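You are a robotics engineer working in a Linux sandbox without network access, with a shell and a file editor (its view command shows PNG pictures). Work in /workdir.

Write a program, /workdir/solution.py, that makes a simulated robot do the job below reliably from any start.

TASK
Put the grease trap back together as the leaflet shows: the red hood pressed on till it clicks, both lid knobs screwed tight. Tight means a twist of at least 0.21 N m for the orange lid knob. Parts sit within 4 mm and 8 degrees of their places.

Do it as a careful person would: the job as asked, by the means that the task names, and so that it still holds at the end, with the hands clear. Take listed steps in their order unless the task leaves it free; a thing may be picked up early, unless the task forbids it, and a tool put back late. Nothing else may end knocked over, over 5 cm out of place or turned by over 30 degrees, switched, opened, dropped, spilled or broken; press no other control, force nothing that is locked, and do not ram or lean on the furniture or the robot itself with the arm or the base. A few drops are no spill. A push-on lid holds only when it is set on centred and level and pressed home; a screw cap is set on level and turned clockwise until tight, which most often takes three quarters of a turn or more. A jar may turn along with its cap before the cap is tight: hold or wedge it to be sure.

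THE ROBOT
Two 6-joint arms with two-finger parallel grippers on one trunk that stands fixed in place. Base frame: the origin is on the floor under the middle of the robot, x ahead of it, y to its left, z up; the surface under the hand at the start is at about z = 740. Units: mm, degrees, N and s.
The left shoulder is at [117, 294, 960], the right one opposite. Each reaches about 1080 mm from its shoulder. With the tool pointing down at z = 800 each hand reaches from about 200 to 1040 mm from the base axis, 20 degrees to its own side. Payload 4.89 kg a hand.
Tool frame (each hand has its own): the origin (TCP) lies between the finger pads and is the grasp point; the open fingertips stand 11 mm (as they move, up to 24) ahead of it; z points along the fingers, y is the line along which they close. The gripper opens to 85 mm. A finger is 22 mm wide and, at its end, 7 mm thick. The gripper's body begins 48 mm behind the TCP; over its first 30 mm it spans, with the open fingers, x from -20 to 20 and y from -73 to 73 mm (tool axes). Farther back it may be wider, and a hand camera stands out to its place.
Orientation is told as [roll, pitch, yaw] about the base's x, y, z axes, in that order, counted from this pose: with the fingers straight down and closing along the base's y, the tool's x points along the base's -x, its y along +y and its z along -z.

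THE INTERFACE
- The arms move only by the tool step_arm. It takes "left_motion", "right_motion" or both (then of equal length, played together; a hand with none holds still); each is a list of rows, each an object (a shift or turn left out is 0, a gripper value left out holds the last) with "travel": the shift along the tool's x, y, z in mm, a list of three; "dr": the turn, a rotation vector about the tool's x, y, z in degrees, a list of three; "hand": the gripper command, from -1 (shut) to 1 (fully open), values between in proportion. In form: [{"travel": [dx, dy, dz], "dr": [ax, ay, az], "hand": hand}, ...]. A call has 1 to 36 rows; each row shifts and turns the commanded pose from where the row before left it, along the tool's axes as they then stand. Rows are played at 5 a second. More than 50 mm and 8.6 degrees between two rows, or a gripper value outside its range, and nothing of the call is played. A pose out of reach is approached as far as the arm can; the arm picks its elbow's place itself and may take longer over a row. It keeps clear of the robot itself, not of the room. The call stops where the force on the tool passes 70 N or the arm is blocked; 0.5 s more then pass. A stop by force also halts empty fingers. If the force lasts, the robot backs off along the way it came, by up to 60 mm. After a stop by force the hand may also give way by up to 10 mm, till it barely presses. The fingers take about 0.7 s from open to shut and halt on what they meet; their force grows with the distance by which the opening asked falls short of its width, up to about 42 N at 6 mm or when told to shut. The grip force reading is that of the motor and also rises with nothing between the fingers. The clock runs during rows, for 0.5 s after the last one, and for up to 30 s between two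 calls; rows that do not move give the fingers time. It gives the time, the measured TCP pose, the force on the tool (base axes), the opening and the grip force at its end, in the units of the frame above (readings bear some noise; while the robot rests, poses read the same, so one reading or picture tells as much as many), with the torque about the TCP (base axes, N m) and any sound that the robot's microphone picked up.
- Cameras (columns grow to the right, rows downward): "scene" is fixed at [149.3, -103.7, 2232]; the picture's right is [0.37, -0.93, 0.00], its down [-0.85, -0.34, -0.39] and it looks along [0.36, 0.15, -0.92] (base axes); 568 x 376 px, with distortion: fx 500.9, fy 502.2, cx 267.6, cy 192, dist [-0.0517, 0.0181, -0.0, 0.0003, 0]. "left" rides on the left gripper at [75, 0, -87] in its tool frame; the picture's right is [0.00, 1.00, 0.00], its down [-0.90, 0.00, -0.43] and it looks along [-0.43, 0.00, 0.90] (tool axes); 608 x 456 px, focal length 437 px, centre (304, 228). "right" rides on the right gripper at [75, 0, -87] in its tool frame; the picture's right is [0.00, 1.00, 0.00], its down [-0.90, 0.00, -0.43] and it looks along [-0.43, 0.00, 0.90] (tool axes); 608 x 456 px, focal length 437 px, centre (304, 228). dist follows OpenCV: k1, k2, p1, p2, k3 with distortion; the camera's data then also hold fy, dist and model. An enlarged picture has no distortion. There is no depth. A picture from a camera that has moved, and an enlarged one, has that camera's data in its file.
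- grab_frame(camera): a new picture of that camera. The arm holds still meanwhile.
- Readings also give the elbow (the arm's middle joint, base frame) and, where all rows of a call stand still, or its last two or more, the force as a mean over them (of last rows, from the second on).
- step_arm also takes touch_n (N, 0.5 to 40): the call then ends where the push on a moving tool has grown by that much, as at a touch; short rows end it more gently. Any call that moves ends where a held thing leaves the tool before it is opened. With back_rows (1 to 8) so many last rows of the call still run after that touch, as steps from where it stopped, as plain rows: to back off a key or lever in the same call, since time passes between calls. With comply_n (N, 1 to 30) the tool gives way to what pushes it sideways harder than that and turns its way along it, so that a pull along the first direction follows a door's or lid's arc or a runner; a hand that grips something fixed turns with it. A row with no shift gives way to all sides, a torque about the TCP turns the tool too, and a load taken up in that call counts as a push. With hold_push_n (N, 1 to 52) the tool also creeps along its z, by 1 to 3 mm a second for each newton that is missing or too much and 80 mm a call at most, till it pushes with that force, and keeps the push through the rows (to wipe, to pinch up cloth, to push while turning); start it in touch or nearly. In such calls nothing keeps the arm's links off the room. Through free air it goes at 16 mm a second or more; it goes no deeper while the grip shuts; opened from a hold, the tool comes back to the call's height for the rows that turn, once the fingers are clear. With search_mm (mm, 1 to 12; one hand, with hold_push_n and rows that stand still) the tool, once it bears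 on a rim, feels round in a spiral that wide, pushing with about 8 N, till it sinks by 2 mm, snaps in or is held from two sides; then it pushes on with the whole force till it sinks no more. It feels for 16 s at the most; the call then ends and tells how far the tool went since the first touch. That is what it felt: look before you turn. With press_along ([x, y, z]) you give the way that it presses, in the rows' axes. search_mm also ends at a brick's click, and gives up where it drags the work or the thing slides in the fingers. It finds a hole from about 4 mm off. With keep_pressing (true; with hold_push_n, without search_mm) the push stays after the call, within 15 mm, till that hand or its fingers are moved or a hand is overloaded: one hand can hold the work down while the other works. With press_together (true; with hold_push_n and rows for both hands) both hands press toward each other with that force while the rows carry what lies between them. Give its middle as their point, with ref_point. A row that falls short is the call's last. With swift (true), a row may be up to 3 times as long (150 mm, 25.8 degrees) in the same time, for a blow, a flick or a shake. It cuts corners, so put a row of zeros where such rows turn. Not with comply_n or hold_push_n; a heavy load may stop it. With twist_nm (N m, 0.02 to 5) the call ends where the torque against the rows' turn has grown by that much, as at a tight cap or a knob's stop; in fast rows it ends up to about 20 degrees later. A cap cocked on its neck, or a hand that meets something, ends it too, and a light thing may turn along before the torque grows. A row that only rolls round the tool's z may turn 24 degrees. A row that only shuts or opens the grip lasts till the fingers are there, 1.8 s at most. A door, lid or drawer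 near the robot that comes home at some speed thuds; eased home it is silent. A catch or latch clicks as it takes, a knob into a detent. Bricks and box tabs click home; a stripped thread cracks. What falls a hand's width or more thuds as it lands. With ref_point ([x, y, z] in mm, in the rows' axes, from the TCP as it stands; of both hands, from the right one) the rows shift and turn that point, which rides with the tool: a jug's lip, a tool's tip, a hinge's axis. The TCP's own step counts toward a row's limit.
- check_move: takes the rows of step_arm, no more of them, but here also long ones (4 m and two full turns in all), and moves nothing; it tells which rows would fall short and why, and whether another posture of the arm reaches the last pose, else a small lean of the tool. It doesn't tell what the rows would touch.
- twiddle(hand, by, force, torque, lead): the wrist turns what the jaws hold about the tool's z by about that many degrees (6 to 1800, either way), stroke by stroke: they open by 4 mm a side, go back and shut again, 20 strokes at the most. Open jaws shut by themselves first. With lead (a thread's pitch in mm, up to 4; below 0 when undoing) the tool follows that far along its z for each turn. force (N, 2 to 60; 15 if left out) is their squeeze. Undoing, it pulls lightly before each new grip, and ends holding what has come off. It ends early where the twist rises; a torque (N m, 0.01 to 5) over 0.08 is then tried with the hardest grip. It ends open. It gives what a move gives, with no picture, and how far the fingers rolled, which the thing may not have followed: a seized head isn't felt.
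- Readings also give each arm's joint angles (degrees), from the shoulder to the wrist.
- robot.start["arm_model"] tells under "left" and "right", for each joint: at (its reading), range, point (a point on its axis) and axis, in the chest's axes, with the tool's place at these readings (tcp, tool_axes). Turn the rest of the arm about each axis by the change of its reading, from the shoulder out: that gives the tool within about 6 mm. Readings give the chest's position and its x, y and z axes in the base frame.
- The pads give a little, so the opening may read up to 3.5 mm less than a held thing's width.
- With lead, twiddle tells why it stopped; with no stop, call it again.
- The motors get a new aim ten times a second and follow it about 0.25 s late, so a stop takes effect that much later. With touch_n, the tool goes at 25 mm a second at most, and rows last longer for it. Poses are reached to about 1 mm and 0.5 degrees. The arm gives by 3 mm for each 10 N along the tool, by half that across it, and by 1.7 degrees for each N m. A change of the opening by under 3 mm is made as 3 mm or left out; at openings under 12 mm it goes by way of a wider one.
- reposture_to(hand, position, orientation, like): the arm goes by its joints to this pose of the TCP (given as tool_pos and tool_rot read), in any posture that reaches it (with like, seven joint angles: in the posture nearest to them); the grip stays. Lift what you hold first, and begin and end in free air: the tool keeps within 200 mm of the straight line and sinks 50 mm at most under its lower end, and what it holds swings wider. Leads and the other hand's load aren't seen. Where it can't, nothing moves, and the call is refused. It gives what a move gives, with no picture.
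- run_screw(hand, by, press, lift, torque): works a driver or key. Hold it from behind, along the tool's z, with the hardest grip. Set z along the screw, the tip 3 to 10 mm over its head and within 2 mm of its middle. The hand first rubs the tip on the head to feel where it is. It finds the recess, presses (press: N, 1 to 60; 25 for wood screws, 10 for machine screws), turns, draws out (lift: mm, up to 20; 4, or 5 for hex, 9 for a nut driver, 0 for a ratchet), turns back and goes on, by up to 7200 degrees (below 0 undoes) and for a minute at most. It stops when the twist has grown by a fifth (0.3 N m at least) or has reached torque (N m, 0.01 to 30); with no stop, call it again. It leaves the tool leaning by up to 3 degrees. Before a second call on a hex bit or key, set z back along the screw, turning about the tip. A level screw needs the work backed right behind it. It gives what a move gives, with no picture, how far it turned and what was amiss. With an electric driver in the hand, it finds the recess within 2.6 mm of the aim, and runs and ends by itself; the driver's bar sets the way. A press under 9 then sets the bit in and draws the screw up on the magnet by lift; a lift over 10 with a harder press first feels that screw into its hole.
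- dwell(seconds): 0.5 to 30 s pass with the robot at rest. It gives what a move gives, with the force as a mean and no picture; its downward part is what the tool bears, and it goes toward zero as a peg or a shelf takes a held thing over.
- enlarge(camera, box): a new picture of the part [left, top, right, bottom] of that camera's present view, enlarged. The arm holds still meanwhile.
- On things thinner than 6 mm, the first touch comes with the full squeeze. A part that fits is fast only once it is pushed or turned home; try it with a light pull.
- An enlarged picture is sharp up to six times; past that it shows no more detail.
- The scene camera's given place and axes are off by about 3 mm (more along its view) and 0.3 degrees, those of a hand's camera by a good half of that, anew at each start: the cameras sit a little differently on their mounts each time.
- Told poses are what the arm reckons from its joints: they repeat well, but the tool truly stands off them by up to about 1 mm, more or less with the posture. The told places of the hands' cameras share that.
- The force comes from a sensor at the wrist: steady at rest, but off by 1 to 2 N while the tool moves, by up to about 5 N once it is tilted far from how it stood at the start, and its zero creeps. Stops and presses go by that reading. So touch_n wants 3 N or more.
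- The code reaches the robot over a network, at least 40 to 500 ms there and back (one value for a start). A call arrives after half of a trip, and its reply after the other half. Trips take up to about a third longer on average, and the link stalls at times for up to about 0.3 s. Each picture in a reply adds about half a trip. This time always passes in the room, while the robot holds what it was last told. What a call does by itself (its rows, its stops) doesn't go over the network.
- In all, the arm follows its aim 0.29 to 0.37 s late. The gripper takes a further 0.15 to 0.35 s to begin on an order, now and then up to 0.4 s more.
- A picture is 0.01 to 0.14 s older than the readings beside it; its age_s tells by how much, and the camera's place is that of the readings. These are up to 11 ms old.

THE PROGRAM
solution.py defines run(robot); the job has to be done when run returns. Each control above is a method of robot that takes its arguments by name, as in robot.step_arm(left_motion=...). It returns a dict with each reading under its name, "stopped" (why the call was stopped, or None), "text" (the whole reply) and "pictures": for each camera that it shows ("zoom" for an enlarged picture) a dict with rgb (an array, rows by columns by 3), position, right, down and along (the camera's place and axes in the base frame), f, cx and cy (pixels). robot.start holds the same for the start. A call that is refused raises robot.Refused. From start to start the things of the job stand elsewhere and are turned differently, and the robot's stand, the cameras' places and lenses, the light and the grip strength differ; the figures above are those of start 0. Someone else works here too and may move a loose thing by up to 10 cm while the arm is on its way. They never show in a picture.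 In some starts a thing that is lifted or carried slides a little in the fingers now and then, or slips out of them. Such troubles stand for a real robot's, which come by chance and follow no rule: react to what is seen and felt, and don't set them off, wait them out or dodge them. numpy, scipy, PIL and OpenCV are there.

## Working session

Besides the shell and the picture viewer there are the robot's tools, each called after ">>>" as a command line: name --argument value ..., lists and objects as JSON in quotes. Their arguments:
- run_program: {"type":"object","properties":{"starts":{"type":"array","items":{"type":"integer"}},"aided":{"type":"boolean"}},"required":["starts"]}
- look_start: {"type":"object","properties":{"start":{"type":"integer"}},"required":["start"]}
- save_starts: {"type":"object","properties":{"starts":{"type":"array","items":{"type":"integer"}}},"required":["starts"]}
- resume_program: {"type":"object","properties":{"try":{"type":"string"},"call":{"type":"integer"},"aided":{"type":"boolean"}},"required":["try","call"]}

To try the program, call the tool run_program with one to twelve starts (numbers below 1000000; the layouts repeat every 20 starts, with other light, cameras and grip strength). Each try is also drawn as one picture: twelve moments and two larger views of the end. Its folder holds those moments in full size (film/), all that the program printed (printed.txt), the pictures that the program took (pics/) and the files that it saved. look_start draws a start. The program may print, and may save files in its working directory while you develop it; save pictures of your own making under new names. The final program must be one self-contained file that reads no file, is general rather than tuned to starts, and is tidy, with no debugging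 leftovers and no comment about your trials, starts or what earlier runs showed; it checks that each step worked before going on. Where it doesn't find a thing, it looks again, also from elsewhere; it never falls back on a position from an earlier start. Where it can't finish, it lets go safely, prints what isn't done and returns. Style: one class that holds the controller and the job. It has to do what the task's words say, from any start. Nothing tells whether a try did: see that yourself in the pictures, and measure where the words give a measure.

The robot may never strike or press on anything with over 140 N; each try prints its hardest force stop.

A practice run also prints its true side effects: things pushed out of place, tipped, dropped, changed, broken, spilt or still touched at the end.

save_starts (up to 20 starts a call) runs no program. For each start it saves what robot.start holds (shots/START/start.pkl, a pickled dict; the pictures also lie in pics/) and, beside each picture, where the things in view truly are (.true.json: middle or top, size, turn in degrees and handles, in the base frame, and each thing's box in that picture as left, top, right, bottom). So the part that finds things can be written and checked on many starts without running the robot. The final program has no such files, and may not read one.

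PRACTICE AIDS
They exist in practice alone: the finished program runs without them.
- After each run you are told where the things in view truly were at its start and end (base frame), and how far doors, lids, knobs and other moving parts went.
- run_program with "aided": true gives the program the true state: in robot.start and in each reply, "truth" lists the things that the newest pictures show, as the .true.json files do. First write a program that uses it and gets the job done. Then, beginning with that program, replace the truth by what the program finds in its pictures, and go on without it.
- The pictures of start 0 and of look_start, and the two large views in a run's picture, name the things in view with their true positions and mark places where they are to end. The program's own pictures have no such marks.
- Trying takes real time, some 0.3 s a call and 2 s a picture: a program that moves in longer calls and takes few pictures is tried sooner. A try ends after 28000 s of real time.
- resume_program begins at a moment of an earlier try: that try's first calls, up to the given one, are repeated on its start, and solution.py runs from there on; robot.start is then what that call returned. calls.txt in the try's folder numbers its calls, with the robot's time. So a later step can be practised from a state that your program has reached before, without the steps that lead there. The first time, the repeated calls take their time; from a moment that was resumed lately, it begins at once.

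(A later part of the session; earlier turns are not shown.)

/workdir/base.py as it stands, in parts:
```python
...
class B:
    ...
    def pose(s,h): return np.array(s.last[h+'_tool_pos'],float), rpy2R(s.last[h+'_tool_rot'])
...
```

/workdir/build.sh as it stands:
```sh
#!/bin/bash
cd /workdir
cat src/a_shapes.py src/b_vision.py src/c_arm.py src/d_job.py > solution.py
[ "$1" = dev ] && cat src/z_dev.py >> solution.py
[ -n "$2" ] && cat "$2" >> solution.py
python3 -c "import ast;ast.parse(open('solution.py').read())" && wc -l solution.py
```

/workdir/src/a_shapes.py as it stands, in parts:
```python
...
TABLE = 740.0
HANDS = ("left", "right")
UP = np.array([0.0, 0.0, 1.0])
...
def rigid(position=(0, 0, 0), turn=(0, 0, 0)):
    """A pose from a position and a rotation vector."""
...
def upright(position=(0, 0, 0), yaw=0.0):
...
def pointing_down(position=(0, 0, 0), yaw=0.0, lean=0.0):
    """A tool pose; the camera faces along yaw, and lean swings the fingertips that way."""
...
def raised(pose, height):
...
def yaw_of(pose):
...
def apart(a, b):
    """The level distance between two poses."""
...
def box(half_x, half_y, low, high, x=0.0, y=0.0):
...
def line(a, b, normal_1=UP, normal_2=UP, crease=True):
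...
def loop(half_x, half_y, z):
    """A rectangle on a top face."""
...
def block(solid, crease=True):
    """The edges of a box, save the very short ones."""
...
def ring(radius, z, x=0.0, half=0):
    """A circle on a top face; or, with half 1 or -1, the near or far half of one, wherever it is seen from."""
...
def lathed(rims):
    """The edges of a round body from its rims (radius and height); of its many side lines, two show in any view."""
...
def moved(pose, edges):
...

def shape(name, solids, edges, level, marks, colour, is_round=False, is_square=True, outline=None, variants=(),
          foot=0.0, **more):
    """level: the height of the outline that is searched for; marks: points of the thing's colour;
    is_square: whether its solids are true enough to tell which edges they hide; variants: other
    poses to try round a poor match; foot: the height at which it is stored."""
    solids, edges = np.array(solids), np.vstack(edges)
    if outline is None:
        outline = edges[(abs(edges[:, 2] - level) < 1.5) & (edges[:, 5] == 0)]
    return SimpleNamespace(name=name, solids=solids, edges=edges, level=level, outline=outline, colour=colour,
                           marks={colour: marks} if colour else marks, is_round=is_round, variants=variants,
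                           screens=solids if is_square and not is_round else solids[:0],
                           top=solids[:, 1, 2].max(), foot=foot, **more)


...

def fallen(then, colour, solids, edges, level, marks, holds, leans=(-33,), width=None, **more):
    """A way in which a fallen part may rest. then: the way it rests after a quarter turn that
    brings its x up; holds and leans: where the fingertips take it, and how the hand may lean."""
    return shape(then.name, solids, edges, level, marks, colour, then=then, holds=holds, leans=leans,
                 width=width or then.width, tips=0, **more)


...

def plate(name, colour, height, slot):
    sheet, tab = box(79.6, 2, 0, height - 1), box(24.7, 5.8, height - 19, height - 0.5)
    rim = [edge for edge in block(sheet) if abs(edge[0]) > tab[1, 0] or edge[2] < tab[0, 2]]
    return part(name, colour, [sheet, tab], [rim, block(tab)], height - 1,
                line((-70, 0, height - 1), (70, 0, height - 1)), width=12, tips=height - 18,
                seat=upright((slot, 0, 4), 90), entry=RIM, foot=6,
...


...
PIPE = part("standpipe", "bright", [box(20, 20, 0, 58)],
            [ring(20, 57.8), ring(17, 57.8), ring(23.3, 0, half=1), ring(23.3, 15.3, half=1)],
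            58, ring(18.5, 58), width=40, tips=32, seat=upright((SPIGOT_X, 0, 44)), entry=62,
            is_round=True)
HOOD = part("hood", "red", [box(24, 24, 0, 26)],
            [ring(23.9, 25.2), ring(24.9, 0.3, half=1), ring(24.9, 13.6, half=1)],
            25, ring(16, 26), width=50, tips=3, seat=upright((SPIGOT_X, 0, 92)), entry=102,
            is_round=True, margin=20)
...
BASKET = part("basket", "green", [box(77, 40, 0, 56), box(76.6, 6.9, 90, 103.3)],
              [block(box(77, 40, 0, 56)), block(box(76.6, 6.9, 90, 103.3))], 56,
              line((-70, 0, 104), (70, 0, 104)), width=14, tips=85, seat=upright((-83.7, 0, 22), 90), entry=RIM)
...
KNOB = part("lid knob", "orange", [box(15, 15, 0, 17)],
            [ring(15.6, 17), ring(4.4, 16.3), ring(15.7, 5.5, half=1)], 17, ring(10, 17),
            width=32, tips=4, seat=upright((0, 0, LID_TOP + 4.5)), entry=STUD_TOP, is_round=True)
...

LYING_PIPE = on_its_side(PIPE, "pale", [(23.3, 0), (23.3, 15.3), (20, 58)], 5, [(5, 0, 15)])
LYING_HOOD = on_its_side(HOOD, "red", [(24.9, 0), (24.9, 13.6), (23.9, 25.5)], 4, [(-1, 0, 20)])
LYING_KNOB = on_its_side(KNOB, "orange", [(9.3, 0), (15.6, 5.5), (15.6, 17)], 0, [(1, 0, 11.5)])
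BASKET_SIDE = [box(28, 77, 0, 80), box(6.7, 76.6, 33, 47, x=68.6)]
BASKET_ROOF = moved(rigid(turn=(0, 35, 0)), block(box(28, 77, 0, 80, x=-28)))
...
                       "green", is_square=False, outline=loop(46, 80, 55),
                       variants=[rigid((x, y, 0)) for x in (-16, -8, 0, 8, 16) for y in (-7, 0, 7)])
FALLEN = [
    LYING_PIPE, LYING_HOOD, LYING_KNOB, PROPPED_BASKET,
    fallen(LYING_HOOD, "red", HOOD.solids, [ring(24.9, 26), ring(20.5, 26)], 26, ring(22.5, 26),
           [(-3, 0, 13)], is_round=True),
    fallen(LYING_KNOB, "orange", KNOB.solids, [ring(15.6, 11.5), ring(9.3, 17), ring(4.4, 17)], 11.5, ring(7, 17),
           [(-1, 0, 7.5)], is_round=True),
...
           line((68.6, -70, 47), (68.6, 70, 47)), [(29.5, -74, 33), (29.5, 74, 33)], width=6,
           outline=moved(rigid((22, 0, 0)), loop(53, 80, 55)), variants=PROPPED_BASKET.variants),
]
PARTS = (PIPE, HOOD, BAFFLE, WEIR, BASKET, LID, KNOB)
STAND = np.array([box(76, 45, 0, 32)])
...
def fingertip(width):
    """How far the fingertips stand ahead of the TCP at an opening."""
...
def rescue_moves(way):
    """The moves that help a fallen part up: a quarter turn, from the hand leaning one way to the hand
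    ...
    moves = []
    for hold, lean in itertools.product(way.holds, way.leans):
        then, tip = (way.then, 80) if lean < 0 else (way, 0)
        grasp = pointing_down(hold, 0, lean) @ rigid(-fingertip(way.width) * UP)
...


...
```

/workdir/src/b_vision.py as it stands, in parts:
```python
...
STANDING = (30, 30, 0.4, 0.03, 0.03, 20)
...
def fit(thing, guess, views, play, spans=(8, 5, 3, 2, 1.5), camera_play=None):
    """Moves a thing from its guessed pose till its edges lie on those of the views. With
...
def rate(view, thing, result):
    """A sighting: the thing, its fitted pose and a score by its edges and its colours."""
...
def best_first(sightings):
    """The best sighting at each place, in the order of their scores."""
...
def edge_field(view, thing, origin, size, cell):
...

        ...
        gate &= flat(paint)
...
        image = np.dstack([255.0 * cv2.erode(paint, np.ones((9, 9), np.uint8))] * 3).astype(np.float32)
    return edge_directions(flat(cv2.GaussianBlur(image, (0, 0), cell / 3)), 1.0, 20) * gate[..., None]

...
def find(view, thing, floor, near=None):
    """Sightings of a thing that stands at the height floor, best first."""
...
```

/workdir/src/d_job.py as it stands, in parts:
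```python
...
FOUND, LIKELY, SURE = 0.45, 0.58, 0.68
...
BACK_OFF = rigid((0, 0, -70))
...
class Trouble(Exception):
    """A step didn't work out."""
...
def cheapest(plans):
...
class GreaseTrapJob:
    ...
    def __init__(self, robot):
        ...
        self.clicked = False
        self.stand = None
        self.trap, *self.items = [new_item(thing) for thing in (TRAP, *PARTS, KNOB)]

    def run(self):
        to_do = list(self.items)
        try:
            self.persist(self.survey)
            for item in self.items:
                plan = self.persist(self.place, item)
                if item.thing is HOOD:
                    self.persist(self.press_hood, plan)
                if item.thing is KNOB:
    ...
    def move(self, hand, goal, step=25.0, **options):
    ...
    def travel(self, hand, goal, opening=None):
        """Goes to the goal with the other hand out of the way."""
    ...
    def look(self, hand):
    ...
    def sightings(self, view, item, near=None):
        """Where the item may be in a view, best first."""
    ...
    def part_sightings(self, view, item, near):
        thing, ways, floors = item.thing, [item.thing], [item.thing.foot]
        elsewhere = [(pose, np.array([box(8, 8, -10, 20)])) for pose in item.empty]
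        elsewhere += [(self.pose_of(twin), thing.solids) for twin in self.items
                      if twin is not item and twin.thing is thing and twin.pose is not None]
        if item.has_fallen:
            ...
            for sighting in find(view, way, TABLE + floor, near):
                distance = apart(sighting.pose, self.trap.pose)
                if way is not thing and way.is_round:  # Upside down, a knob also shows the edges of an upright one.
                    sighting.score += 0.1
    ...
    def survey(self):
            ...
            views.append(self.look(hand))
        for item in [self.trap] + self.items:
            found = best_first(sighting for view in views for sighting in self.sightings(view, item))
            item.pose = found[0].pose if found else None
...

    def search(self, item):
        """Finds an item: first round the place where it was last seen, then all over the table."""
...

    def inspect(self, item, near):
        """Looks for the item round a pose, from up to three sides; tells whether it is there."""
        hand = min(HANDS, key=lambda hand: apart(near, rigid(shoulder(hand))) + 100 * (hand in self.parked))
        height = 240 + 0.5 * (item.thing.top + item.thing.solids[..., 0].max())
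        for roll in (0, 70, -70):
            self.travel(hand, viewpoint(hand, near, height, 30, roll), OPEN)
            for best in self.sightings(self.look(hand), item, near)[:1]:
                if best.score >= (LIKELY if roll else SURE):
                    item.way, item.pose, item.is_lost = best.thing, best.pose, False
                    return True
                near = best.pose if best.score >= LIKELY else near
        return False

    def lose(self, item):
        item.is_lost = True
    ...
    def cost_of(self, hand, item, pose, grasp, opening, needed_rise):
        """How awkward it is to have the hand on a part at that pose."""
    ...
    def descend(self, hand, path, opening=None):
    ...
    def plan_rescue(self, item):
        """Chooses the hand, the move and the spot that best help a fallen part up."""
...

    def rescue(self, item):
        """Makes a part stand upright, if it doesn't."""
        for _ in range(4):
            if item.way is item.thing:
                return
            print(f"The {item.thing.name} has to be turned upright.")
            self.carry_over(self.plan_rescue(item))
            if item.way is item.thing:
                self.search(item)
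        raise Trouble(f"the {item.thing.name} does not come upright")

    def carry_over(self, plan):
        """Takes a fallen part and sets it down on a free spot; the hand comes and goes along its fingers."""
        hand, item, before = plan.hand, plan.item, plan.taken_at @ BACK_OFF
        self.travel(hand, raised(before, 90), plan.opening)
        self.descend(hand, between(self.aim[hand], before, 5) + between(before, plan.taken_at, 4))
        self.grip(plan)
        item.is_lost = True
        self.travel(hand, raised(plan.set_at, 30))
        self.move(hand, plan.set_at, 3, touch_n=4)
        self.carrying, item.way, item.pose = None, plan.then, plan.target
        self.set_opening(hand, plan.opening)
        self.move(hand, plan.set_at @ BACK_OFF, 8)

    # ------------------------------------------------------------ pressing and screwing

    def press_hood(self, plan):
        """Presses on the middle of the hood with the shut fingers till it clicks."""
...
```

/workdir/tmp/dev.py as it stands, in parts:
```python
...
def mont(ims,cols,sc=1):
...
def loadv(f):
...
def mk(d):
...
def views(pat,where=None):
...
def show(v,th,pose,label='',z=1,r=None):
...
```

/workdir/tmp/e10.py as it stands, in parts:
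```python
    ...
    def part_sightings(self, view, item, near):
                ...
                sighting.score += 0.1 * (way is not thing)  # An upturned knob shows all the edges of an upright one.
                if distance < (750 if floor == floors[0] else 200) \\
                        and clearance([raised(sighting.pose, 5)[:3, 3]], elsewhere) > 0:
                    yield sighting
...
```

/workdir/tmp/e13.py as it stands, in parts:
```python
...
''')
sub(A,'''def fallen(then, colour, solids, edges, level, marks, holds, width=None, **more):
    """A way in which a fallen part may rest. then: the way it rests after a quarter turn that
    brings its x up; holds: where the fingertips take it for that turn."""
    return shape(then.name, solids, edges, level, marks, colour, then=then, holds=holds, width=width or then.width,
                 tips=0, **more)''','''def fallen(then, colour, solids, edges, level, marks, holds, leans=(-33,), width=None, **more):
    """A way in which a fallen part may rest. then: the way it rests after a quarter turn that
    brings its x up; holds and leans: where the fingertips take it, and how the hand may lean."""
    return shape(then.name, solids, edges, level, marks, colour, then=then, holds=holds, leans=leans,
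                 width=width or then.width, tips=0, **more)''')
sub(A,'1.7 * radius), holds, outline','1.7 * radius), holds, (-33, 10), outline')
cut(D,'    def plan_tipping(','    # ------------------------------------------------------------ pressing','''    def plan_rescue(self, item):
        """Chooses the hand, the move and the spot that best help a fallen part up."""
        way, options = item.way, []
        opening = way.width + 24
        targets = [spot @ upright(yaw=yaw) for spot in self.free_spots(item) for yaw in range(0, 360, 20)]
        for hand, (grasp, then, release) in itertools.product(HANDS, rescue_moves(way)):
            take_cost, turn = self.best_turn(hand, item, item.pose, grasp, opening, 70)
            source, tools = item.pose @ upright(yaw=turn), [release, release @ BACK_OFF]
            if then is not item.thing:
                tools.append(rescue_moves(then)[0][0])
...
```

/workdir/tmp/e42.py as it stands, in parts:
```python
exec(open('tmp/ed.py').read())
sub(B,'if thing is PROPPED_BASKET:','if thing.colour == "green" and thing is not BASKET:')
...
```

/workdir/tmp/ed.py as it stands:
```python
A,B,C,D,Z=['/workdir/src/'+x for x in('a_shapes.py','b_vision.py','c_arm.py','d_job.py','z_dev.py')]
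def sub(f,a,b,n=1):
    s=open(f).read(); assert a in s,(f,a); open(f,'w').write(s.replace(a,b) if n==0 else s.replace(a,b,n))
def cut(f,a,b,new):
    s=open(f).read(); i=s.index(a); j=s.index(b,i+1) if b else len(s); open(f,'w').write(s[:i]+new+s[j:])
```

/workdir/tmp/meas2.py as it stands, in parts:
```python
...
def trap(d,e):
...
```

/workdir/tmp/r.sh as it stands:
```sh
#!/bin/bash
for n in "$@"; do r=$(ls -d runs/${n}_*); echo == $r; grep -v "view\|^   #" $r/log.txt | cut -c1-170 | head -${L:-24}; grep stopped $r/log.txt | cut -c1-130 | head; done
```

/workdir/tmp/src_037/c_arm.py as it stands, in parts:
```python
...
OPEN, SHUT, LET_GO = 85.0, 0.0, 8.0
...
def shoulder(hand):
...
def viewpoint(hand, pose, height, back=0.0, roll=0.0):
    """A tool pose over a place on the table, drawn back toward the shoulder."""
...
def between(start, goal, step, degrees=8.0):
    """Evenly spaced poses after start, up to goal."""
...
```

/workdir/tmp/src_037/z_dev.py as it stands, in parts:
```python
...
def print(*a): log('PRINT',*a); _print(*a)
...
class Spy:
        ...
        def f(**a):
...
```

```bash
cd /workdir; cat > tmp/e43.py <<'E'
exec(open('tmp/ed.py').read())
sub(B,'''    if thing.colour == "green" and thing is not BASKET:  # Its slats would mislead, so only its silhouette counts.
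        image = np.dstack([255.0 * cv2.erode(paint, np.ones((9, 9), np.uint8))] * 3).astype(np.float32)
''','''        if thing.is_slatted:
            image = np.dstack([255.0 * cv2.erode(paint, np.ones((9, 9), np.uint8))] * 3).astype(np.float32)
''')
cut(A,'def shape(','    solids, edges = np','''def shape(name, solids, edges, level, marks, colour, is_round=False, is_square=True, is_slatted=False, outline=None,
          variants=(), foot=0.0, **more):
    """level: the height of the outline that is searched for; marks: points of the thing's colour;
    is_square: whether its solids tell which edges are hidden; is_slatted: whether the search goes by its
    silhouette alone; variants: other poses to try round a poor match; foot: the height at which it is stored."""
''')
sub(A,'''                           top=solids[:, 1, 2].max(), foot=foot, **more)''','''                           is_slatted=is_slatted, top=solids[:, 1, 2].max(), foot=foot, **more)''')
cut(A,'BASKET_SIDE = [','PARTS = (','''BASKET_SIDE = [box(28, 77, 0, 80), box(6.7, 76.6, 33, 47, x=68.6)]
BASKET_ROOF = moved(rigid(turn=(0, 35, 0)), block(box(28, 77, 0, 80, x=-28)))
BASKET_SHIFTS = [rigid((x, y, 0)) for x in (-16, -8, 0, 8, 16) for y in (-7, 0, 7)]
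LYING_BASKET = fallen(BASKET, "green", BASKET_SIDE, [block(solid) for solid in BASKET_SIDE], 55,
                      line((68.6, -70, 47), (68.6, 70, 47)), [(29.5, -74, 33), (29.5, 74, 33)], width=6,
                      is_slatted=True, outline=moved(rigid((22, 0, 0)), loop(53, 80, 55)), variants=BASKET_SHIFTS)
PROPPED_BASKET = shape(BASKET.name, [box(52, 77, 0, 98, x=6)], [BASKET_ROOF], 55, BASKET_ROOF[BASKET_ROOF[:, 2] > 65],
                       "green", is_square=False, is_slatted=True, outline=loop(46, 80, 55), variants=BASKET_SHIFTS)
FLIPPED_HOOD = fallen(LYING_HOOD, "red", HOOD.solids, [ring(24.9, 26), ring(20.5, 26)], 26, ring(22.5, 26),
                      [(-3, 0, 13)], is_round=True)
FLIPPED_KNOB = fallen(LYING_KNOB, "orange", KNOB.solids, [ring(15.6, 11.5), ring(9.3, 17), ring(4.4, 17)], 11.5,
                      ring(7, 17), [(-1, 0, 7.5)], is_round=True)
FALLEN = (LYING_PIPE, LYING_HOOD, LYING_KNOB, LYING_BASKET, PROPPED_BASKET, FLIPPED_HOOD, FLIPPED_KNOB)
''')
sub(D,'''        thing, ways, floors = item.thing, [item.thing], [item.thing.foot]
''','''        thing, ways, floors = item.thing, [item.thing], [item.thing.foot]
        is_racked = thing.foot and self.stand is not None and not item.has_fallen
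        home, radius = (self.stand, 200) if is_racked else (self.trap.pose, 750)
''')
sub(D,'''                distance = apart(sighting.pose, self.trap.pose)
''','')
sub(D,'''                if distance < (750 if floor == floors[0] else 200) \\
''','''                if apart(sighting.pose, home) < (radius if floor == floors[0] else 200) \\
''')
cut(D,'        for item in [self.trap] + self.items:\n            found = best_first','    def search(','''        self.stand = None
        for item in [self.trap] + self.items:
            found = best_first(sighting for view in views for sighting in self.sightings(view, item))
            item.pose = found[0].pose if found else self.stand if item.thing.foot else None
            if not found or found[0].score < SURE:
                self.search(item)
            if item.thing.foot:  # The two plates stand side by side.
                middle = item.pose if self.stand is None else (item.pose + self.stand) / 2
                self.stand = upright((*middle[:2, 3], TABLE), yaw_of(item.pose))

''')
cut(D,'    def inspect(','    def lose(','''    def inspect(self, item, near):
        """Looks for the item round a pose, from several sides; it is there once it shows where it was expected."""
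        hand = min(HANDS, key=lambda hand: apart(near, rigid(shoulder(hand))) + 100 * (hand in self.parked))
        height = 240 + 0.5 * (item.thing.top + item.thing.solids[..., 0].max())
        for roll in (0, 70, -70, 20):
            self.travel(hand, viewpoint(hand, near, height, 30, roll), OPEN)
            for best in self.sightings(self.look(hand), item, near)[:1]:
                if best.score >= (LIKELY if roll else SURE) and norm((best.pose - near)[:3, 3]) < 8:
                    item.way, item.pose, item.is_lost = best.thing, best.pose, False
                    return True
                near = best.pose if best.score >= LIKELY else near
        return False

''')
cut(D,'    def rescue(','    def carry_over(','''    def rescue(self, item):
        """Makes a part stand upright, if it doesn't."""
        for _ in range(5):
            if item.way is item.thing:
                return
            print(f"The {item.thing.name} has to be turned upright.")
            if item.way is PROPPED_BASKET:
                self.topple(item)
            else:
                self.carry_over(self.plan_rescue(item))
        raise Trouble(f"the {item.thing.name} does not come upright")

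    def topple(self, item):
        """Rolls a basket that is propped on its handle onto its side, by a push at its ridge with the shut fingers."""
        options = []
        for hand, yaw, lean in itertools.product(HANDS, range(0, 360, 20), (0, 15, 30)):
            tools = [pointing_down((x, 0, 90), yaw, lean) @ rigid(-fingertip(SHUT) * UP) for x in (45, -30)]
            cost = lean / 10 + sum(self.cost_of(hand, item, item.pose, tool, SHUT, 40) for tool in tools)
            options.append(SimpleNamespace(cost=cost, thing=item.thing, hand=hand, tools=item.pose @ tools))
        plan = cheapest(options)
        (start, end), item.is_lost = plan.tools, True
        self.travel(plan.hand, raised(start, 60), SHUT)
        self.descend(plan.hand, between(self.aim[plan.hand], start, 5))
        self.move(plan.hand, end, 3, touch_n=6)
        self.search(item)

''')
sub(D,'''        self.move(hand, plan.set_at @ BACK_OFF, 8)
''','''        self.move(hand, plan.set_at @ BACK_OFF, 8)
        if item.way is item.thing:
            self.search(item)
''')
E
python3 tmp/e43.py; grep -n "FELL" runs/038_start27/log.txt runs/038_start39/log.txt; grep -A12 "^FELL" runs/038_start27/log.txt | cut -c1-150 | head -20;  grep -A8 "^FELL" runs/038_start39/log.txt | cut -c1-150 | head -12
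```

```text
runs/038_start27/log.txt:220:FELL basket call 126 from [791.5 610.7 739.9] tool [ 791.3  610.3 1034.5] in trap [-434.2  161.6  294.3]
runs/038_start39/log.txt:160:FELL blue baffle call 88 from [782.1 346.1 745.6] tool [782.4 346.  985.1] in trap [-252.2   56.4  244.7]
runs/038_start39/log.txt:247:FELL basket call 145 from [825.1 513.3 740.2] tool [825.2 513.5 985.3] in trap [-423.    82.1  244.6]
FELL basket call 126 from [791.5 610.7 739.9] tool [ 791.3  610.3 1034.5] in trap [-434.2  161.6  294.3]
   #127 313.2 l 1 {} [791.5, 610.3, 1034.2] [0.0, 0.0, 85.0] F [0.0, 0.6, 0.2] [-0.1, 0.01, -0.01] w 22.1
   #128 315.0 l 5 {} [791.5, 610.2, 1062.3] [0.0, 0.0, 85.0] F [0.2, 0.3, -0.3] [-0.04, 0.01, -0.03] w 22.1
   #129 318.3 l 12 {} [681.7, 240.5, 1020.9] [0.0, 0.1, 85.0] F [0.1, -0.2, 0.5] [0.03, 0.0, -0.02] w 85.1
   view 45  left
trap 0.96 [693.5 157.1 740.6] -81.69 change [0.05, -0.47, 0.33, 0.0, -0.0, 0.03]
   #131 323.9 l 22 {} [681.5, 240.6, 1070.4] [-0.2, -0.1, -66.2] F [0.4, 0.6, -0.4] [-0.08, 0.05, -0.05] w 85.1
   view 46  left
trap 0.9 [693.8 157.1 740.4] -81.59 change [0.08, 0.26, -0.23, 0.0, -0.0, 0.09]
   #133 328.2 l 16 {} [681.3, 240.4, 1070.3] [-0.1, -0.1, 33.8] F [-0.1, 0.0, -0.5] [0.02, -0.01, -0.04] w 85.1
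   view 47  left
trap 0.92 [693.6 157.4 740.3] -81.69 change [-0.27, -0.12, -0.05, -0.0, -0.01, -0.09]
   #135 330.2 l 4 {} [682.0, 240.8, 1020.6] [-0.1, -0.1, 33.8] F [-0.1, 0.5, 0.5] [-0.07, -0.01, 0.01] w 85.1
FELL blue baffle call 88 from [782.1 346.1 745.6] tool [782.4 346.  985.1] in trap [-252.2   56.4  244.7]
   #89 234.5 l 1 {} [782.4, 346.0, 985.2] [0.0, 0.1, 11.4] F [0.2, 0.1, -0.5] [0.0, 0.03, -0.02] w 20.0
   #90 236.4 l 5 {} [782.4, 345.9, 1012.9] [0.0, 0.1, 11.4] F [0.3, 0.6, 0.3] [-0.08, 0.04, -0.02] w 20.0
   #91 239.4 l 10 {} [697.2, 54.8, 1020.2] [0.0, 0.0, 11.5] F [0.0, 0.6, 0.4] [-0.06, 0.0, -0.02] w 85.3
   view 34  left
trap 0.92 [701.8 101.  740.5] -95.67 change [-0.42, -0.1, 0.16, 0.0, 0.01, -0.08]
   #93 243.7 l 14 {} [697.5, 54.9, 1070.7] [0.0, -0.2, -79.8] F [0.1, -0.2, 0.0] [0.04, 0.01, -0.02] w 85.3
   view 35  left
trap 0.98 [701.8 100.8 740.4] -95.61 change [0.17, 0.01, -0.08, 0.0, -0.0, 0.07]
--
FELL basket call 145 from [825.1 513.3 740.2] tool [825.2 513.5 985.3] in trap [-423.    82.1  244.6]
   #146 363.4 l 1 {} [825.4, 513.5, 985.5] [0.1, 0.1, 7.3] F [-0.6, -0.7, 0.4] [0.11, -0.08, -0.02] w 22.0
```

```bash
cd /workdir; grep -A5 "^FELL basket" runs/038_start39/log.txt | cut -c1-100; sed -i "s/^S=\[/S=[('038_start27',128,45,4),('038_start39',147,52,4),/" tmp/mk_resume.py; python3 tmp/mk_resume.py | cut -c1-200; ./build.sh dev tmp/x_resume.py
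```

```text
FELL basket call 145 from [825.1 513.3 740.2] tool [825.2 513.5 985.3] in trap [-423.    82.1  244.6
   #146 363.4 l 1 {} [825.4, 513.5, 985.5] [0.1, 0.1, 7.3] F [-0.6, -0.7, 0.4] [0.11, -0.08, -0.02] 
   #147 365.3 l 5 {} [825.2, 513.5, 1013.3] [0.1, 0.1, 7.3] F [-0.2, -0.5, -0.4] [0.07, -0.02, -0.01
   #148 368.6 l 12 {} [709.9, 184.1, 1019.6] [0.0, 0.1, 7.3] F [0.0, 0.3, 0.4] [-0.02, 0.01, -0.01] 
   view 53  left
trap 0.85 [701.8 101.3 740.2] -95.73 change [-0.41, -0.05, -0.21, 0.0, -0.0, -0.05]
{315.0: ('/workdir/runs/038_start27/v045.pkl', 4), 365.3: ('/workdir/runs/038_start39/v052.pkl', 4), 52.9: ('/workdir/runs/024_start17/v008.pkl', 0), 69.3: ('/workdir/runs/024_start3/v010.pkl', 0), 15
1378 solution.py
```

>>> resume_program --try "038_start27" --call 128 --aided true

```text
start 27: the program ran to its end; ended at 566 s after 96 calls; force stops 0; side effects: none; picture: runs/039_start27/film.png
truly, at the start (base frame, mm): steel grease trap middle [694.0, 157.0, 817.0], turned -82.0 degrees; yellow weir plate middle [789.0, 446.0, 800.0], turned -69.0 degrees; blue baffle middle [807.0, 400.0, 809.0], turned -69.0 degrees; green strainer basket middle [792.0, 611.0, 792.0], turned -5.0 degrees; white standpipe middle [620.0, 590.0, 769.0], turned 32.0 degrees; grey trap lid middle [672.0, -170.0, 759.0], turned -8.0 degrees; red pipe hood middle [584.0, 420.0, 753.0], turned -134.0 degrees; orange lid knob middle [622.0, 508.0, 748.0], turned 60.0 degrees; orange lid knob middle [577.0, -334.0, 748.0], turned 16.0 degrees; baffle stand middle [798.0, 423.0, 756.0], turned -69.0 degrees
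truly, at the end (base frame, mm): steel grease trap middle [694.0, 157.0, 817.0], turned -82.0 degrees; yellow weir plate middle [688.0, 191.0, 798.0], turned -82.0 degrees; blue baffle middle [701.0, 111.0, 807.0], turned -82.0 degrees; green strainer basket middle [917.0, 549.0, 780.0], turned 168.0 degrees; grey trap lid middle [672.0, -170.0, 759.0], turned -8.0 degrees; red pipe hood middle [707.0, 68.0, 845.0], turned 134.0 degrees; orange lid knob middle [622.0, 508.0, 748.0], turned 60.0 degrees; orange lid knob middle [577.0, -334.0, 748.0], turned 16.0 degrees; baffle stand middle [798.0, 423.0, 756.0], turned -69.0 degrees; blue stacking post middle [740.0, 780.0, 775.0], turned -90.0 degrees; blue stacking post middle [670.0, 780.0, 775.0], turned -90.0 degrees
The basket has to be turned upright.
The basket has to be turned upright.
Trouble: no hand can bring the basket to its place.
The basket has to be turned upright.
Trouble: no hand can bring the basket to its place.
The basket has to be turned upright.
Trouble: no hand can bring the basket to its place.
```

>>> resume_program --try "038_start39" --call 147 --aided true

```text
start 39: the program ran to its end; ended at 461 s after 32 calls; force stops 0; side effects: trap basket is still touched; picture: runs/040_start39/film.png
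truly, at the start (base frame, mm): steel grease trap middle [702.0, 101.0, 817.0], turned -96.0 degrees; yellow weir plate middle [771.0, 394.0, 800.0], turned -79.0 degrees; blue baffle middle [781.0, 345.0, 809.0], turned -79.0 degrees; green strainer basket middle [825.0, 513.0, 792.0], turned 97.0 degrees; white standpipe middle [647.0, 573.0, 769.0], turned -4.0 degrees; grey trap lid middle [710.0, -190.0, 759.0], turned -2.0 degrees; red pipe hood middle [629.0, 399.0, 753.0], turned -132.0 degrees; orange lid knob middle [539.0, 261.0, 748.0], turned 163.0 degrees; orange lid knob middle [791.0, -344.0, 748.0], turned 155.0 degrees; baffle stand middle [776.0, 370.0, 756.0], turned -79.0 degrees
truly, at the end (base frame, mm): steel grease trap middle [702.0, 101.0, 817.0], turned -96.0 degrees; yellow weir plate middle [704.0, 135.0, 798.0], turned -96.0 degrees; blue baffle middle [697.0, 55.0, 807.0], turned -96.0 degrees; green strainer basket middle [723.0, 495.0, 846.0], turned 14.0 degrees; grey trap lid middle [710.0, -190.0, 759.0], turned -2.0 degrees; red pipe hood middle [693.0, 11.0, 845.0], turned 122.0 degrees; orange lid knob middle [539.0, 261.0, 748.0], turned 163.0 degrees; baffle stand middle [776.0, 370.0, 756.0], turned -79.0 degrees; blue stacking post middle [740.0, 730.0, 775.0], turned -90.0 degrees; blue stacking post middle [670.0, 730.0, 775.0], turned -90.0 degrees; red clip middle [600.0, 725.0, 752.0], turned -90.0 degrees; yellow divider middle [665.0, 796.0, 776.0], turned 0.0 degrees; divider stand middle [665.0, 850.0, 753.0], turned -90.0 degrees
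The basket has to be turned upright.
The basket has to be turned upright.
```

```bash
cd /workdir; L=16 tmp/r.sh 039 040; grep "stopped\|touch" runs/039_start27/log.txt | head -4 | cut -c1-200
```

```text
== runs/039_start27
STATE /workdir/runs/038_start27/v045.pkl 4
SEARCH basket
   cand basket [(0.97, [4], 915.7, 547.9, 740.2, -11.8), (0.51, [4], 911.5, 527.6, 740.1, -11.7)]
   cand basket [(0.89, [4], 916.2, 547.6, 740.2, -11.9)]
PRINT The basket has to be turned upright.
SEARCH basket
   cand basket []
   cand basket [(0.52, [4], 924.0, 546.6, 740.2, 168.4)]
   cand basket []
   cand basket []
   cand basket [(0.76, [4], 863.5, 545.2, 740.1, 168.3), (0.46, [4], 886.3, 542.8, 739.8, -10.9)]
   cand basket [(0.48, [4], 911.2, 549.8, 740.0, 168.0)]
   cand basket []
   cand basket []
   cand basket [(0.5, [], 920.3, 547.3, 740.0, 78.0)]
   cand basket [(0.51, [3], 887.5, 543.5, 740.1, -11.9)]
== runs/040_start39
STATE /workdir/runs/038_start39/v052.pkl 4
SEARCH basket
   cand basket [(0.92, [4], 796.6, 620.1, 740.3, 111.4), (0.73, [4], 758.6, 605.3, 740.0, 111.4), (0.47, [4], 774.0, 611.4, 740.0, 111.5)]
   cand basket [(0.79, [4], 795.3, 618.8, 740.4, 111.3)]
PRINT The basket has to be turned upright.
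SEARCH basket
   cand basket [(0.68, [3], 808.1, 590.3, 740.1, 111.5), (0.48, [3], 823.5, 596.3, 740.0, 111.2)]
   cand basket [(0.96, [3], 806.6, 589.7, 740.1, 111.4), (0.63, [3], 792.2, 584.1, 739.9, 111.3), (0.59, [3], 822.0, 595.8, 740.0, 111.2)]
PRINT The basket has to be turned upright.
took 0.45900917053222656
RIGHTING left 0.7 [722.  602.7 793.6] 111 -33 [686.9 562.3 812.6] 20 47
SEARCH basket
   cand basket [(0.7, [], 724.1, 497.2, 740.2, 104.3)]
PLAN basket left lean 0 cost 3.8 yaws 104 -6
   cand basket [(0.77, [], 722.2, 495.6, 741.3, 104.4), (0.62, [], 729.7, 466.4, 740.6, 104.5), (0.61, [], 734.9, 446.2, 740.4, 104.5)]
   cand basket [(0.68, [], 722.1, 495.6, 741.3, 104.2), (0.62, [], 735.0, 445.0, 740.7, 104.3), (0.49, [], 729.2, 467.6, 740.7, 104.3)]
   #18 427.1 l 13 {'touch_n': 4} [686.8, 562.6, 820.2] [-0.1, -47.2, 20.1] F [1.9, -0.5, 0.9] [0.16, 0.2, 0.19] w 5.2 stopped in r
   #7 334.6 l 15 {'touch_n': 6} [953.6, 538.3, 853.3] [0.0, -14.9, 8.3] F [-0.5, 0.4, 0.5] [-0.07, -0.05, -0.02] w 0.0
   #8 340.8 l 27 {'touch_n': 6} [880.8, 553.0, 853.2] [0.0, -14.9, 8.3] F [-0.1, -0.6, 0.8] [0.15, 0.03, 0.02] w 0.0
```

View /workdir/runs/040_start39/film.png

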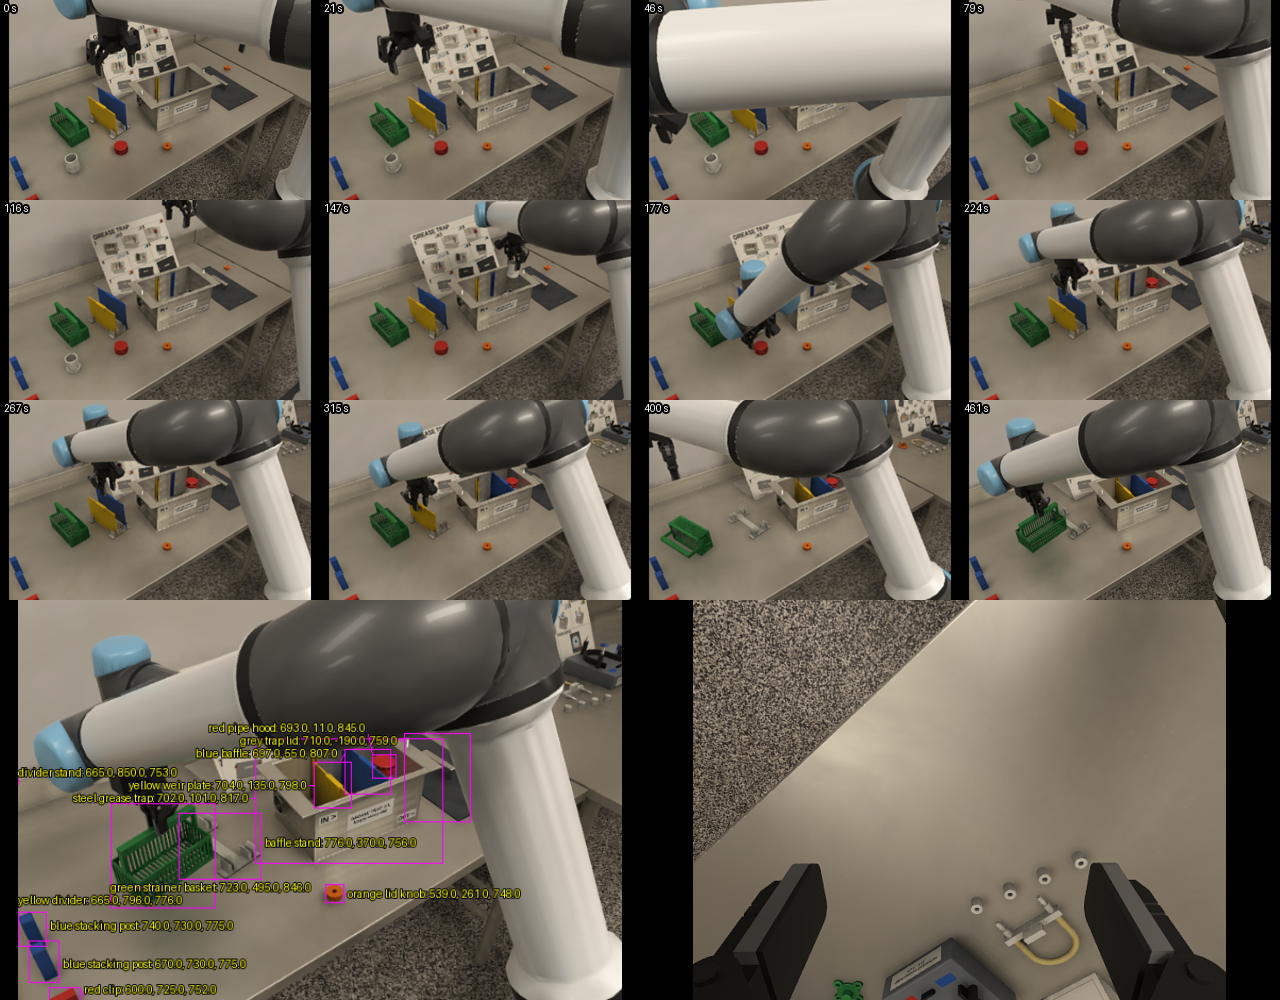

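```bash
cd /workdir; cat > tmp/q31.py <<'E'
exec(open('tmp/dev.py').read())
ims=[]; P=upright((888,553.5,740),-12)
for d in list(views('runs/039_start27'))[2:10]:
    v=mk(d); r=fit(LYING_BASKET,P,[v],STANDING); s=rate(v,LYING_BASKET,r); f=find(v,LYING_BASKET,740,upright((916,548,740),-12))
    print(d.file,round(r.support,2),round(s.score,2),r.pose[:2,3].round(),[(round(x.score,2),x.pose[:2,3].round()) for x in f[:3]])
    ims.append(show(v,LYING_BASKET,s.pose,'%.2f'%s.score,z=1.2,r=140))
mont(ims,4)
E
python3 tmp/q31.py
```

```text
runs/039_start27/v003.pkl 0.53 0.53 [889. 554.] [(np.float64(0.26), array([929., 533.])), (np.float64(0.25), array([939., 549.])), (np.float64(0.22), array([946., 575.]))]
runs/039_start27/v004.pkl 0.42 0.42 [890. 553.] [(np.float64(0.44), array([895., 552.])), (np.float64(0.38), array([937., 544.])), (np.float64(0.28), array([953., 541.]))]
runs/039_start27/v005.pkl 0.47 0.47 [890. 555.] [(np.float64(0.32), array([936., 558.])), (np.float64(0.28), array([930., 526.])), (np.float64(0.27), array([941., 578.]))]
runs/039_start27/v006.pkl 0.48 0.48 [889. 554.] [(np.float64(0.37), array([890., 552.])), (np.float64(0.33), array([935., 556.])), (np.float64(0.24), array([927., 518.]))]
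runs/039_start27/v007.pkl 0.0 0.0 [888. 554.] [(0.0, array([916., 548.]))]Traceback (most recent call last):
  File "/workdir/tmp/q31.py", line 6, in <module>
    ims.append(show(v,LYING_BASKET,s.pose,'%.2f'%s.score,z=1.2,r=140))
               ~~~~^^^^^^^^^^^^^^^^^^^^^^^^^^^^^^^^^^^^^^^^^^^^^^^^^^
  File "<string>", line 42, in show
  File "<string>", line 410, in match_edges
  File "<string>", line 410, in <genexpr>
cv2.error: OpenCV(4.12.0) /io/opencv/modules/imgproc/src/imgwarp.cpp:1703: error: (-215:Assertion failed) !_map1.empty() in function 'remap'
```

View /workdir/tmp/m.png

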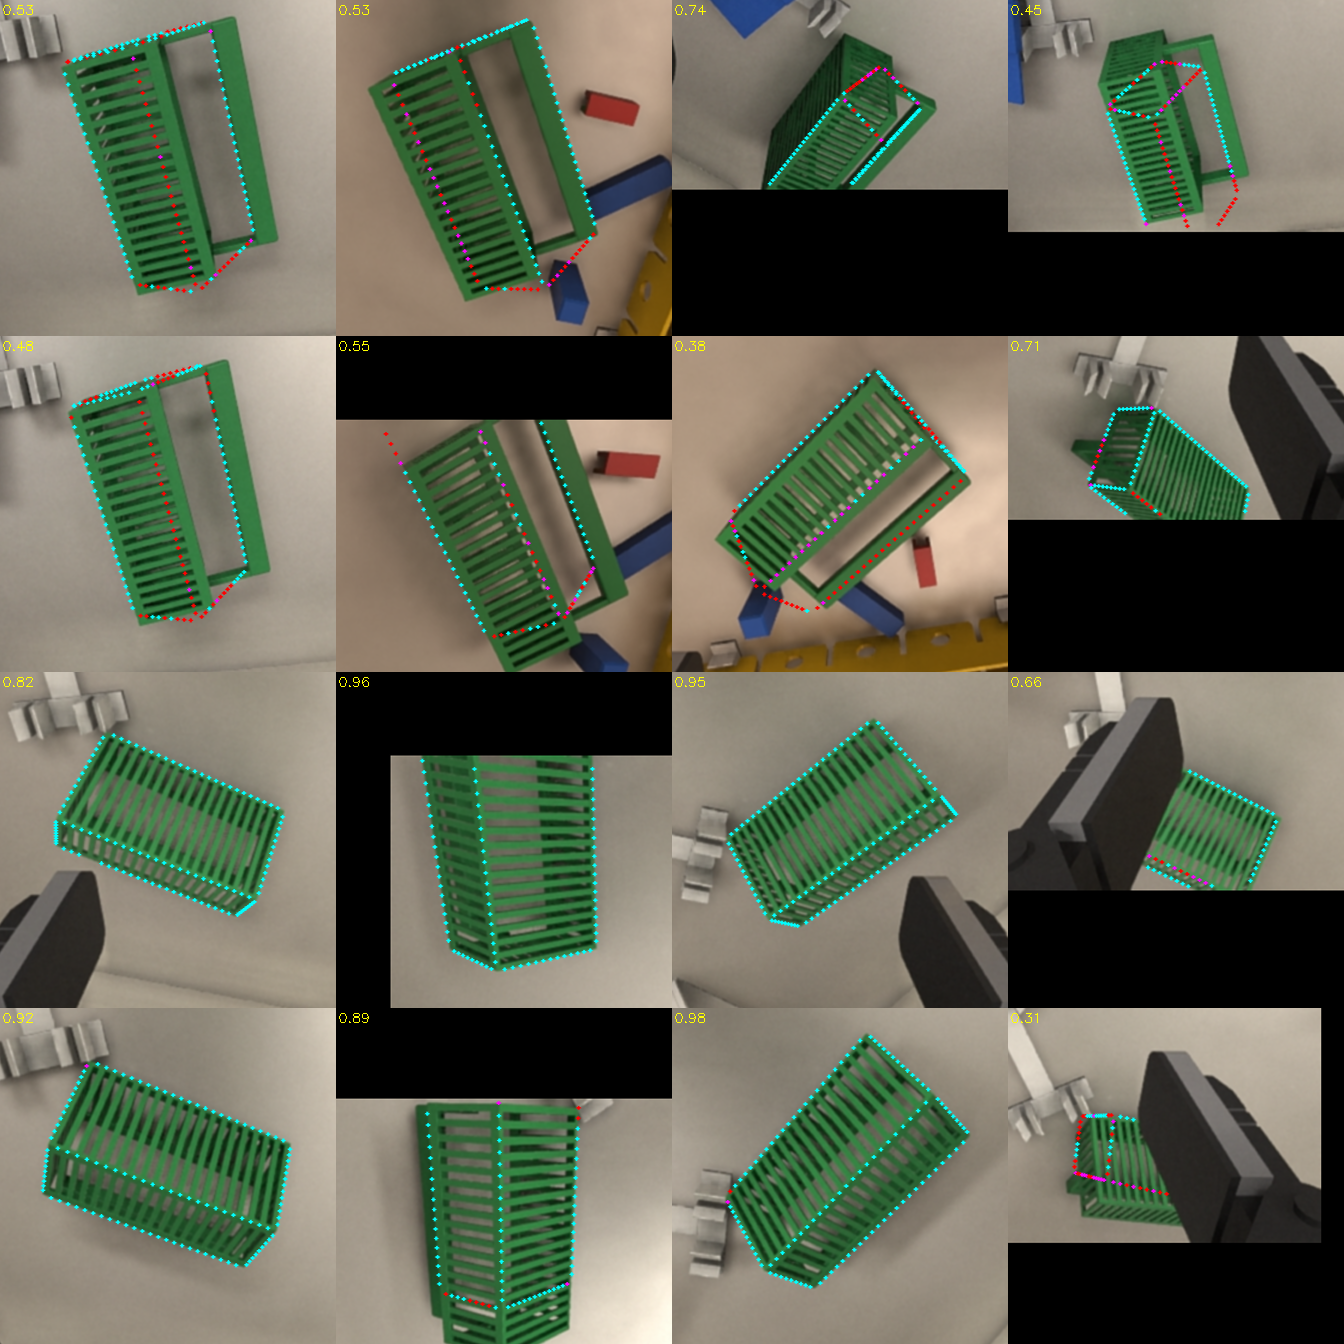

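```bash
cd /workdir; sed -i 's/\[2:10\]/[2:6]/' tmp/q31.py; python3 tmp/q31.py >/dev/null; python3 - <<'E'
exec(open('tmp/dev.py').read())
d=loadv('runs/039_start27/v004.pkl'); T=d.truth; T=T.get('things',T) if isinstance(T,dict) else T
print([t for t in T if 'basket' in t['name']])
E
```

```text
[{'name': 'green strainer basket', 'centre': [917.0, 549.0, 780.0], 'size': [80.0, 154.0, 104.0], 'yaw': 168.0, 'tilt': 98, 'foot_top_z': [734.0, 827.0]}]
```

View /workdir/tmp/m.png

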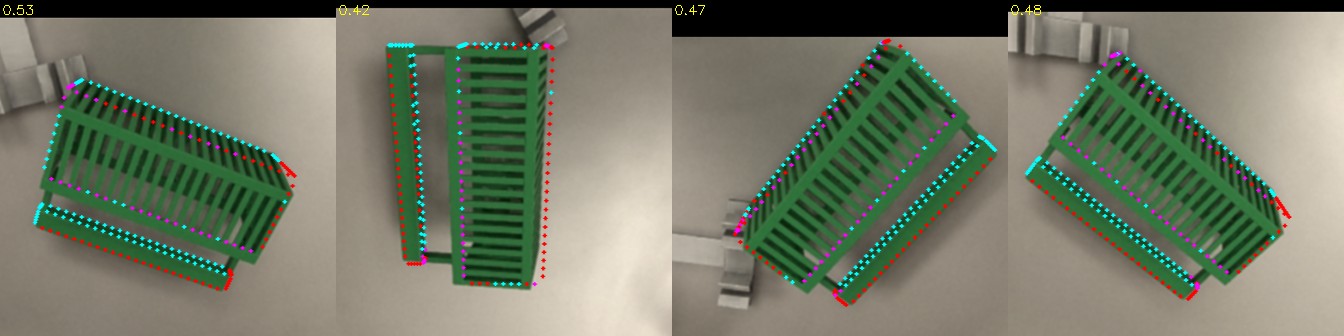

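```bash
cd /workdir; cat > tmp/e44.py <<'E'
exec(open('tmp/ed.py').read())
cut(A,'def fallen(','def plate(','''def fallen(then, colour, solids, edges, level, marks, holds, width=None, **more):
    """A way in which a fallen part may rest. then: the way it rests after a quarter turn that
    brings its x up; holds: where the fingertips may take it, each with the hand's lean."""
    return shape(then.name, solids, edges, level, marks, colour, then=then, holds=holds, width=width or then.width,
                 tips=0, **more)


def on_its_side(thing, colour, rims, droop, hold):
    radius, half = max(rims)[0], thing.top / 2
    pose = rigid((0, 0, radius - droop / 4), (0, 90 + droop, 0)) @ rigid(-half * UP)
    outline = [line((low - half, side * min(r, s), 0), (high - half, side * min(r, s), 0))
               for (r, low), (s, high) in zip(rims, rims[1:]) for side in (-1, 1)]
    outline += [line((z - half, -r, 0), (z - half, r, 0)) for r, z in (rims[0], rims[-1])]
    return fallen(thing, colour, [box(half, radius, 0, 2 * radius)], [moved(pose, lathed(rims))], radius,
                  ring(half / 2, 1.7 * radius), [(hold, TIPPING), (hold, SHIFTING)], outline=np.vstack(outline),
                  is_square=False, variants=[rigid((x * half, 0, 0)) for x in (-0.4, -0.2, 0.2, 0.4)])


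''')
sub(A,'''LYING_PIPE = on_its_side(PIPE, "pale", [(23.3, 0), (23.3, 15.3), (20, 58)], 5, [(5, 0, 15)])
LYING_HOOD = on_its_side(HOOD, "red", [(24.9, 0), (24.9, 13.6), (23.9, 25.5)], 4, [(-1, 0, 20)])
LYING_KNOB = on_its_side(KNOB, "orange", [(9.3, 0), (15.6, 5.5), (15.6, 17)], 0, [(1, 0, 11.5)])
''','''TIPPING, SHIFTING = -33, 10
LYING_PIPE = on_its_side(PIPE, "pale", [(23.3, 0), (23.3, 15.3), (20, 58)], 5, (5, 0, 15))
LYING_HOOD = on_its_side(HOOD, "red", [(24.9, 0), (24.9, 13.6), (23.9, 25.5)], 4, (-1, 0, 20))
LYING_KNOB = on_its_side(KNOB, "orange", [(9.3, 0), (15.6, 5.5), (15.6, 17)], 0, (1, 0, 11.5))
''')
sub(A,'''BASKET_SHIFTS = [''','''BASKET_HOLDS = [((x, y, 34), lean) for x, lean in ((30, TIPPING), (50, SHIFTING)) for y in (-74, 74)]
BASKET_SHIFTS = [''')
sub(A,'''[(29.5, -74, 33), (29.5, 74, 33)], width=6,
                      is_slatted=True, outline''','''BASKET_HOLDS, width=6, is_slatted=True,
                      outline''')
sub(A,'[(-3, 0, 13)], is_round','[((-3, 0, 13), TIPPING)], is_round')
sub(A,'[(-1, 0, 7.5)], is_round','[((-1, 0, 7.5), TIPPING)], is_round')
sub(A,'''    for hold, lean in itertools.product(way.holds, way.leans):
        then, tip = (way.then, 80) if lean < 0 else (way, 0)''','''    for hold, lean in way.holds:
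        then, tip = (way.then, 80) if lean == TIPPING else (way, 0)''')
sub(D,'''        self.move(plan.hand, end, 3, touch_n=6)
''','''        self.move(plan.hand, end, 3, touch_n=6)
        item.pose = item.pose @ rigid((-28, 0, 0))
''')
E
python3 tmp/e44.py; ./build.sh dev tmp/x_resume.py; grep -v "view\|^   #" runs/039_start27/log.txt | cut -c1-150 | sed -n 17,50p
```

```text
1381 solution.py
   cand basket []
   cand basket []
   cand basket [(0.52, [3], 887.4, 543.6, 740.1, -11.9), (0.49, [4], 926.0, 546.4, 739.8, 168.0)]
   cand basket [(0.59, [4], 866.4, 545.8, 740.0, 170.4), (0.5, [4], 858.1, 558.9, 740.0, 169.0)]
   cand basket []
   cand basket []
   cand basket []
   cand basket [(0.49, [], 920.3, 547.2, 740.0, 78.1)]
   cand basket []
   cand basket []
   cand basket []
   cand basket [(0.47, [4], 911.3, 549.6, 740.1, 168.0)]
   cand basket [(0.46, [4], 887.5, 553.3, 739.9, -11.5)]
   cand basket [(0.62, [3], 889.8, 554.5, 740.0, -11.9)]
   cand basket [(0.53, [3], 889.9, 553.5, 740.2, -12.2)]
   cand basket [(0.56, [3], 889.9, 555.1, 740.3, -11.9)]
   cand basket [(0.62, [3], 889.7, 554.3, 740.1, -11.9)]
PRINT The basket has to be turned upright.
PRINT Trouble: no hand can bring the basket to its place.
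PRINT The basket has to be turned upright.
PRINT Trouble: no hand can bring the basket to its place.
PRINT The basket has to be turned upright.
PRINT Trouble: no hand can bring the basket to its place.
```

>>> resume_program --try "038_start27" --call 128 --aided true

```text
start 27: the program ran to its end; ended at 396 s after 22 calls; force stops 0; side effects: trap basket is still touched; picture: runs/041_start27/film.png
truly, at the start (base frame, mm): steel grease trap middle [694.0, 157.0, 817.0], turned -82.0 degrees; yellow weir plate middle [789.0, 446.0, 800.0], turned -69.0 degrees; blue baffle middle [807.0, 400.0, 809.0], turned -69.0 degrees; green strainer basket middle [792.0, 611.0, 792.0], turned -5.0 degrees; white standpipe middle [620.0, 590.0, 769.0], turned 32.0 degrees; grey trap lid middle [672.0, -170.0, 759.0], turned -8.0 degrees; red pipe hood middle [584.0, 420.0, 753.0], turned -134.0 degrees; orange lid knob middle [622.0, 508.0, 748.0], turned 60.0 degrees; orange lid knob middle [577.0, -334.0, 748.0], turned 16.0 degrees; baffle stand middle [798.0, 423.0, 756.0], turned -69.0 degrees
truly, at the end (base frame, mm): steel grease trap middle [694.0, 157.0, 817.0], turned -82.0 degrees; yellow weir plate middle [688.0, 191.0, 798.0], turned -82.0 degrees; blue baffle middle [701.0, 111.0, 807.0], turned -82.0 degrees; green strainer basket middle [917.0, 550.0, 780.0], turned 168.0 degrees; grey trap lid middle [672.0, -170.0, 759.0], turned -8.0 degrees; red pipe hood middle [707.0, 68.0, 845.0], turned 134.0 degrees; orange lid knob middle [577.0, -334.0, 748.0], turned 16.0 degrees; baffle stand middle [798.0, 423.0, 756.0], turned -69.0 degrees; blue stacking post middle [740.0, 780.0, 775.0], turned -90.0 degrees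; blue stacking post middle [670.0, 780.0, 775.0], turned -90.0 degrees; yellow divider middle [665.0, 846.0, 776.0], turned 0.0 degrees; red clip middle [600.0, 775.0, 752.0], turned -90.0 degrees; yellow divider middle [665.0, 882.0, 776.0], turned 0.0 degrees; divider stand middle [665.0, 900.0, 753.0], turned -90.0 degrees; yellow divider middle [665.0, 918.0, 776.0], turned 0.0 degrees
The basket has to be turned upright.
The basket has to be turned upright.
Trouble: the left hand met something on its way down.
The basket has to be turned upright.
Trouble: the left hand met something on its way down.
The basket has to be turned upright.
Trouble: the left hand met something on its way down.
```

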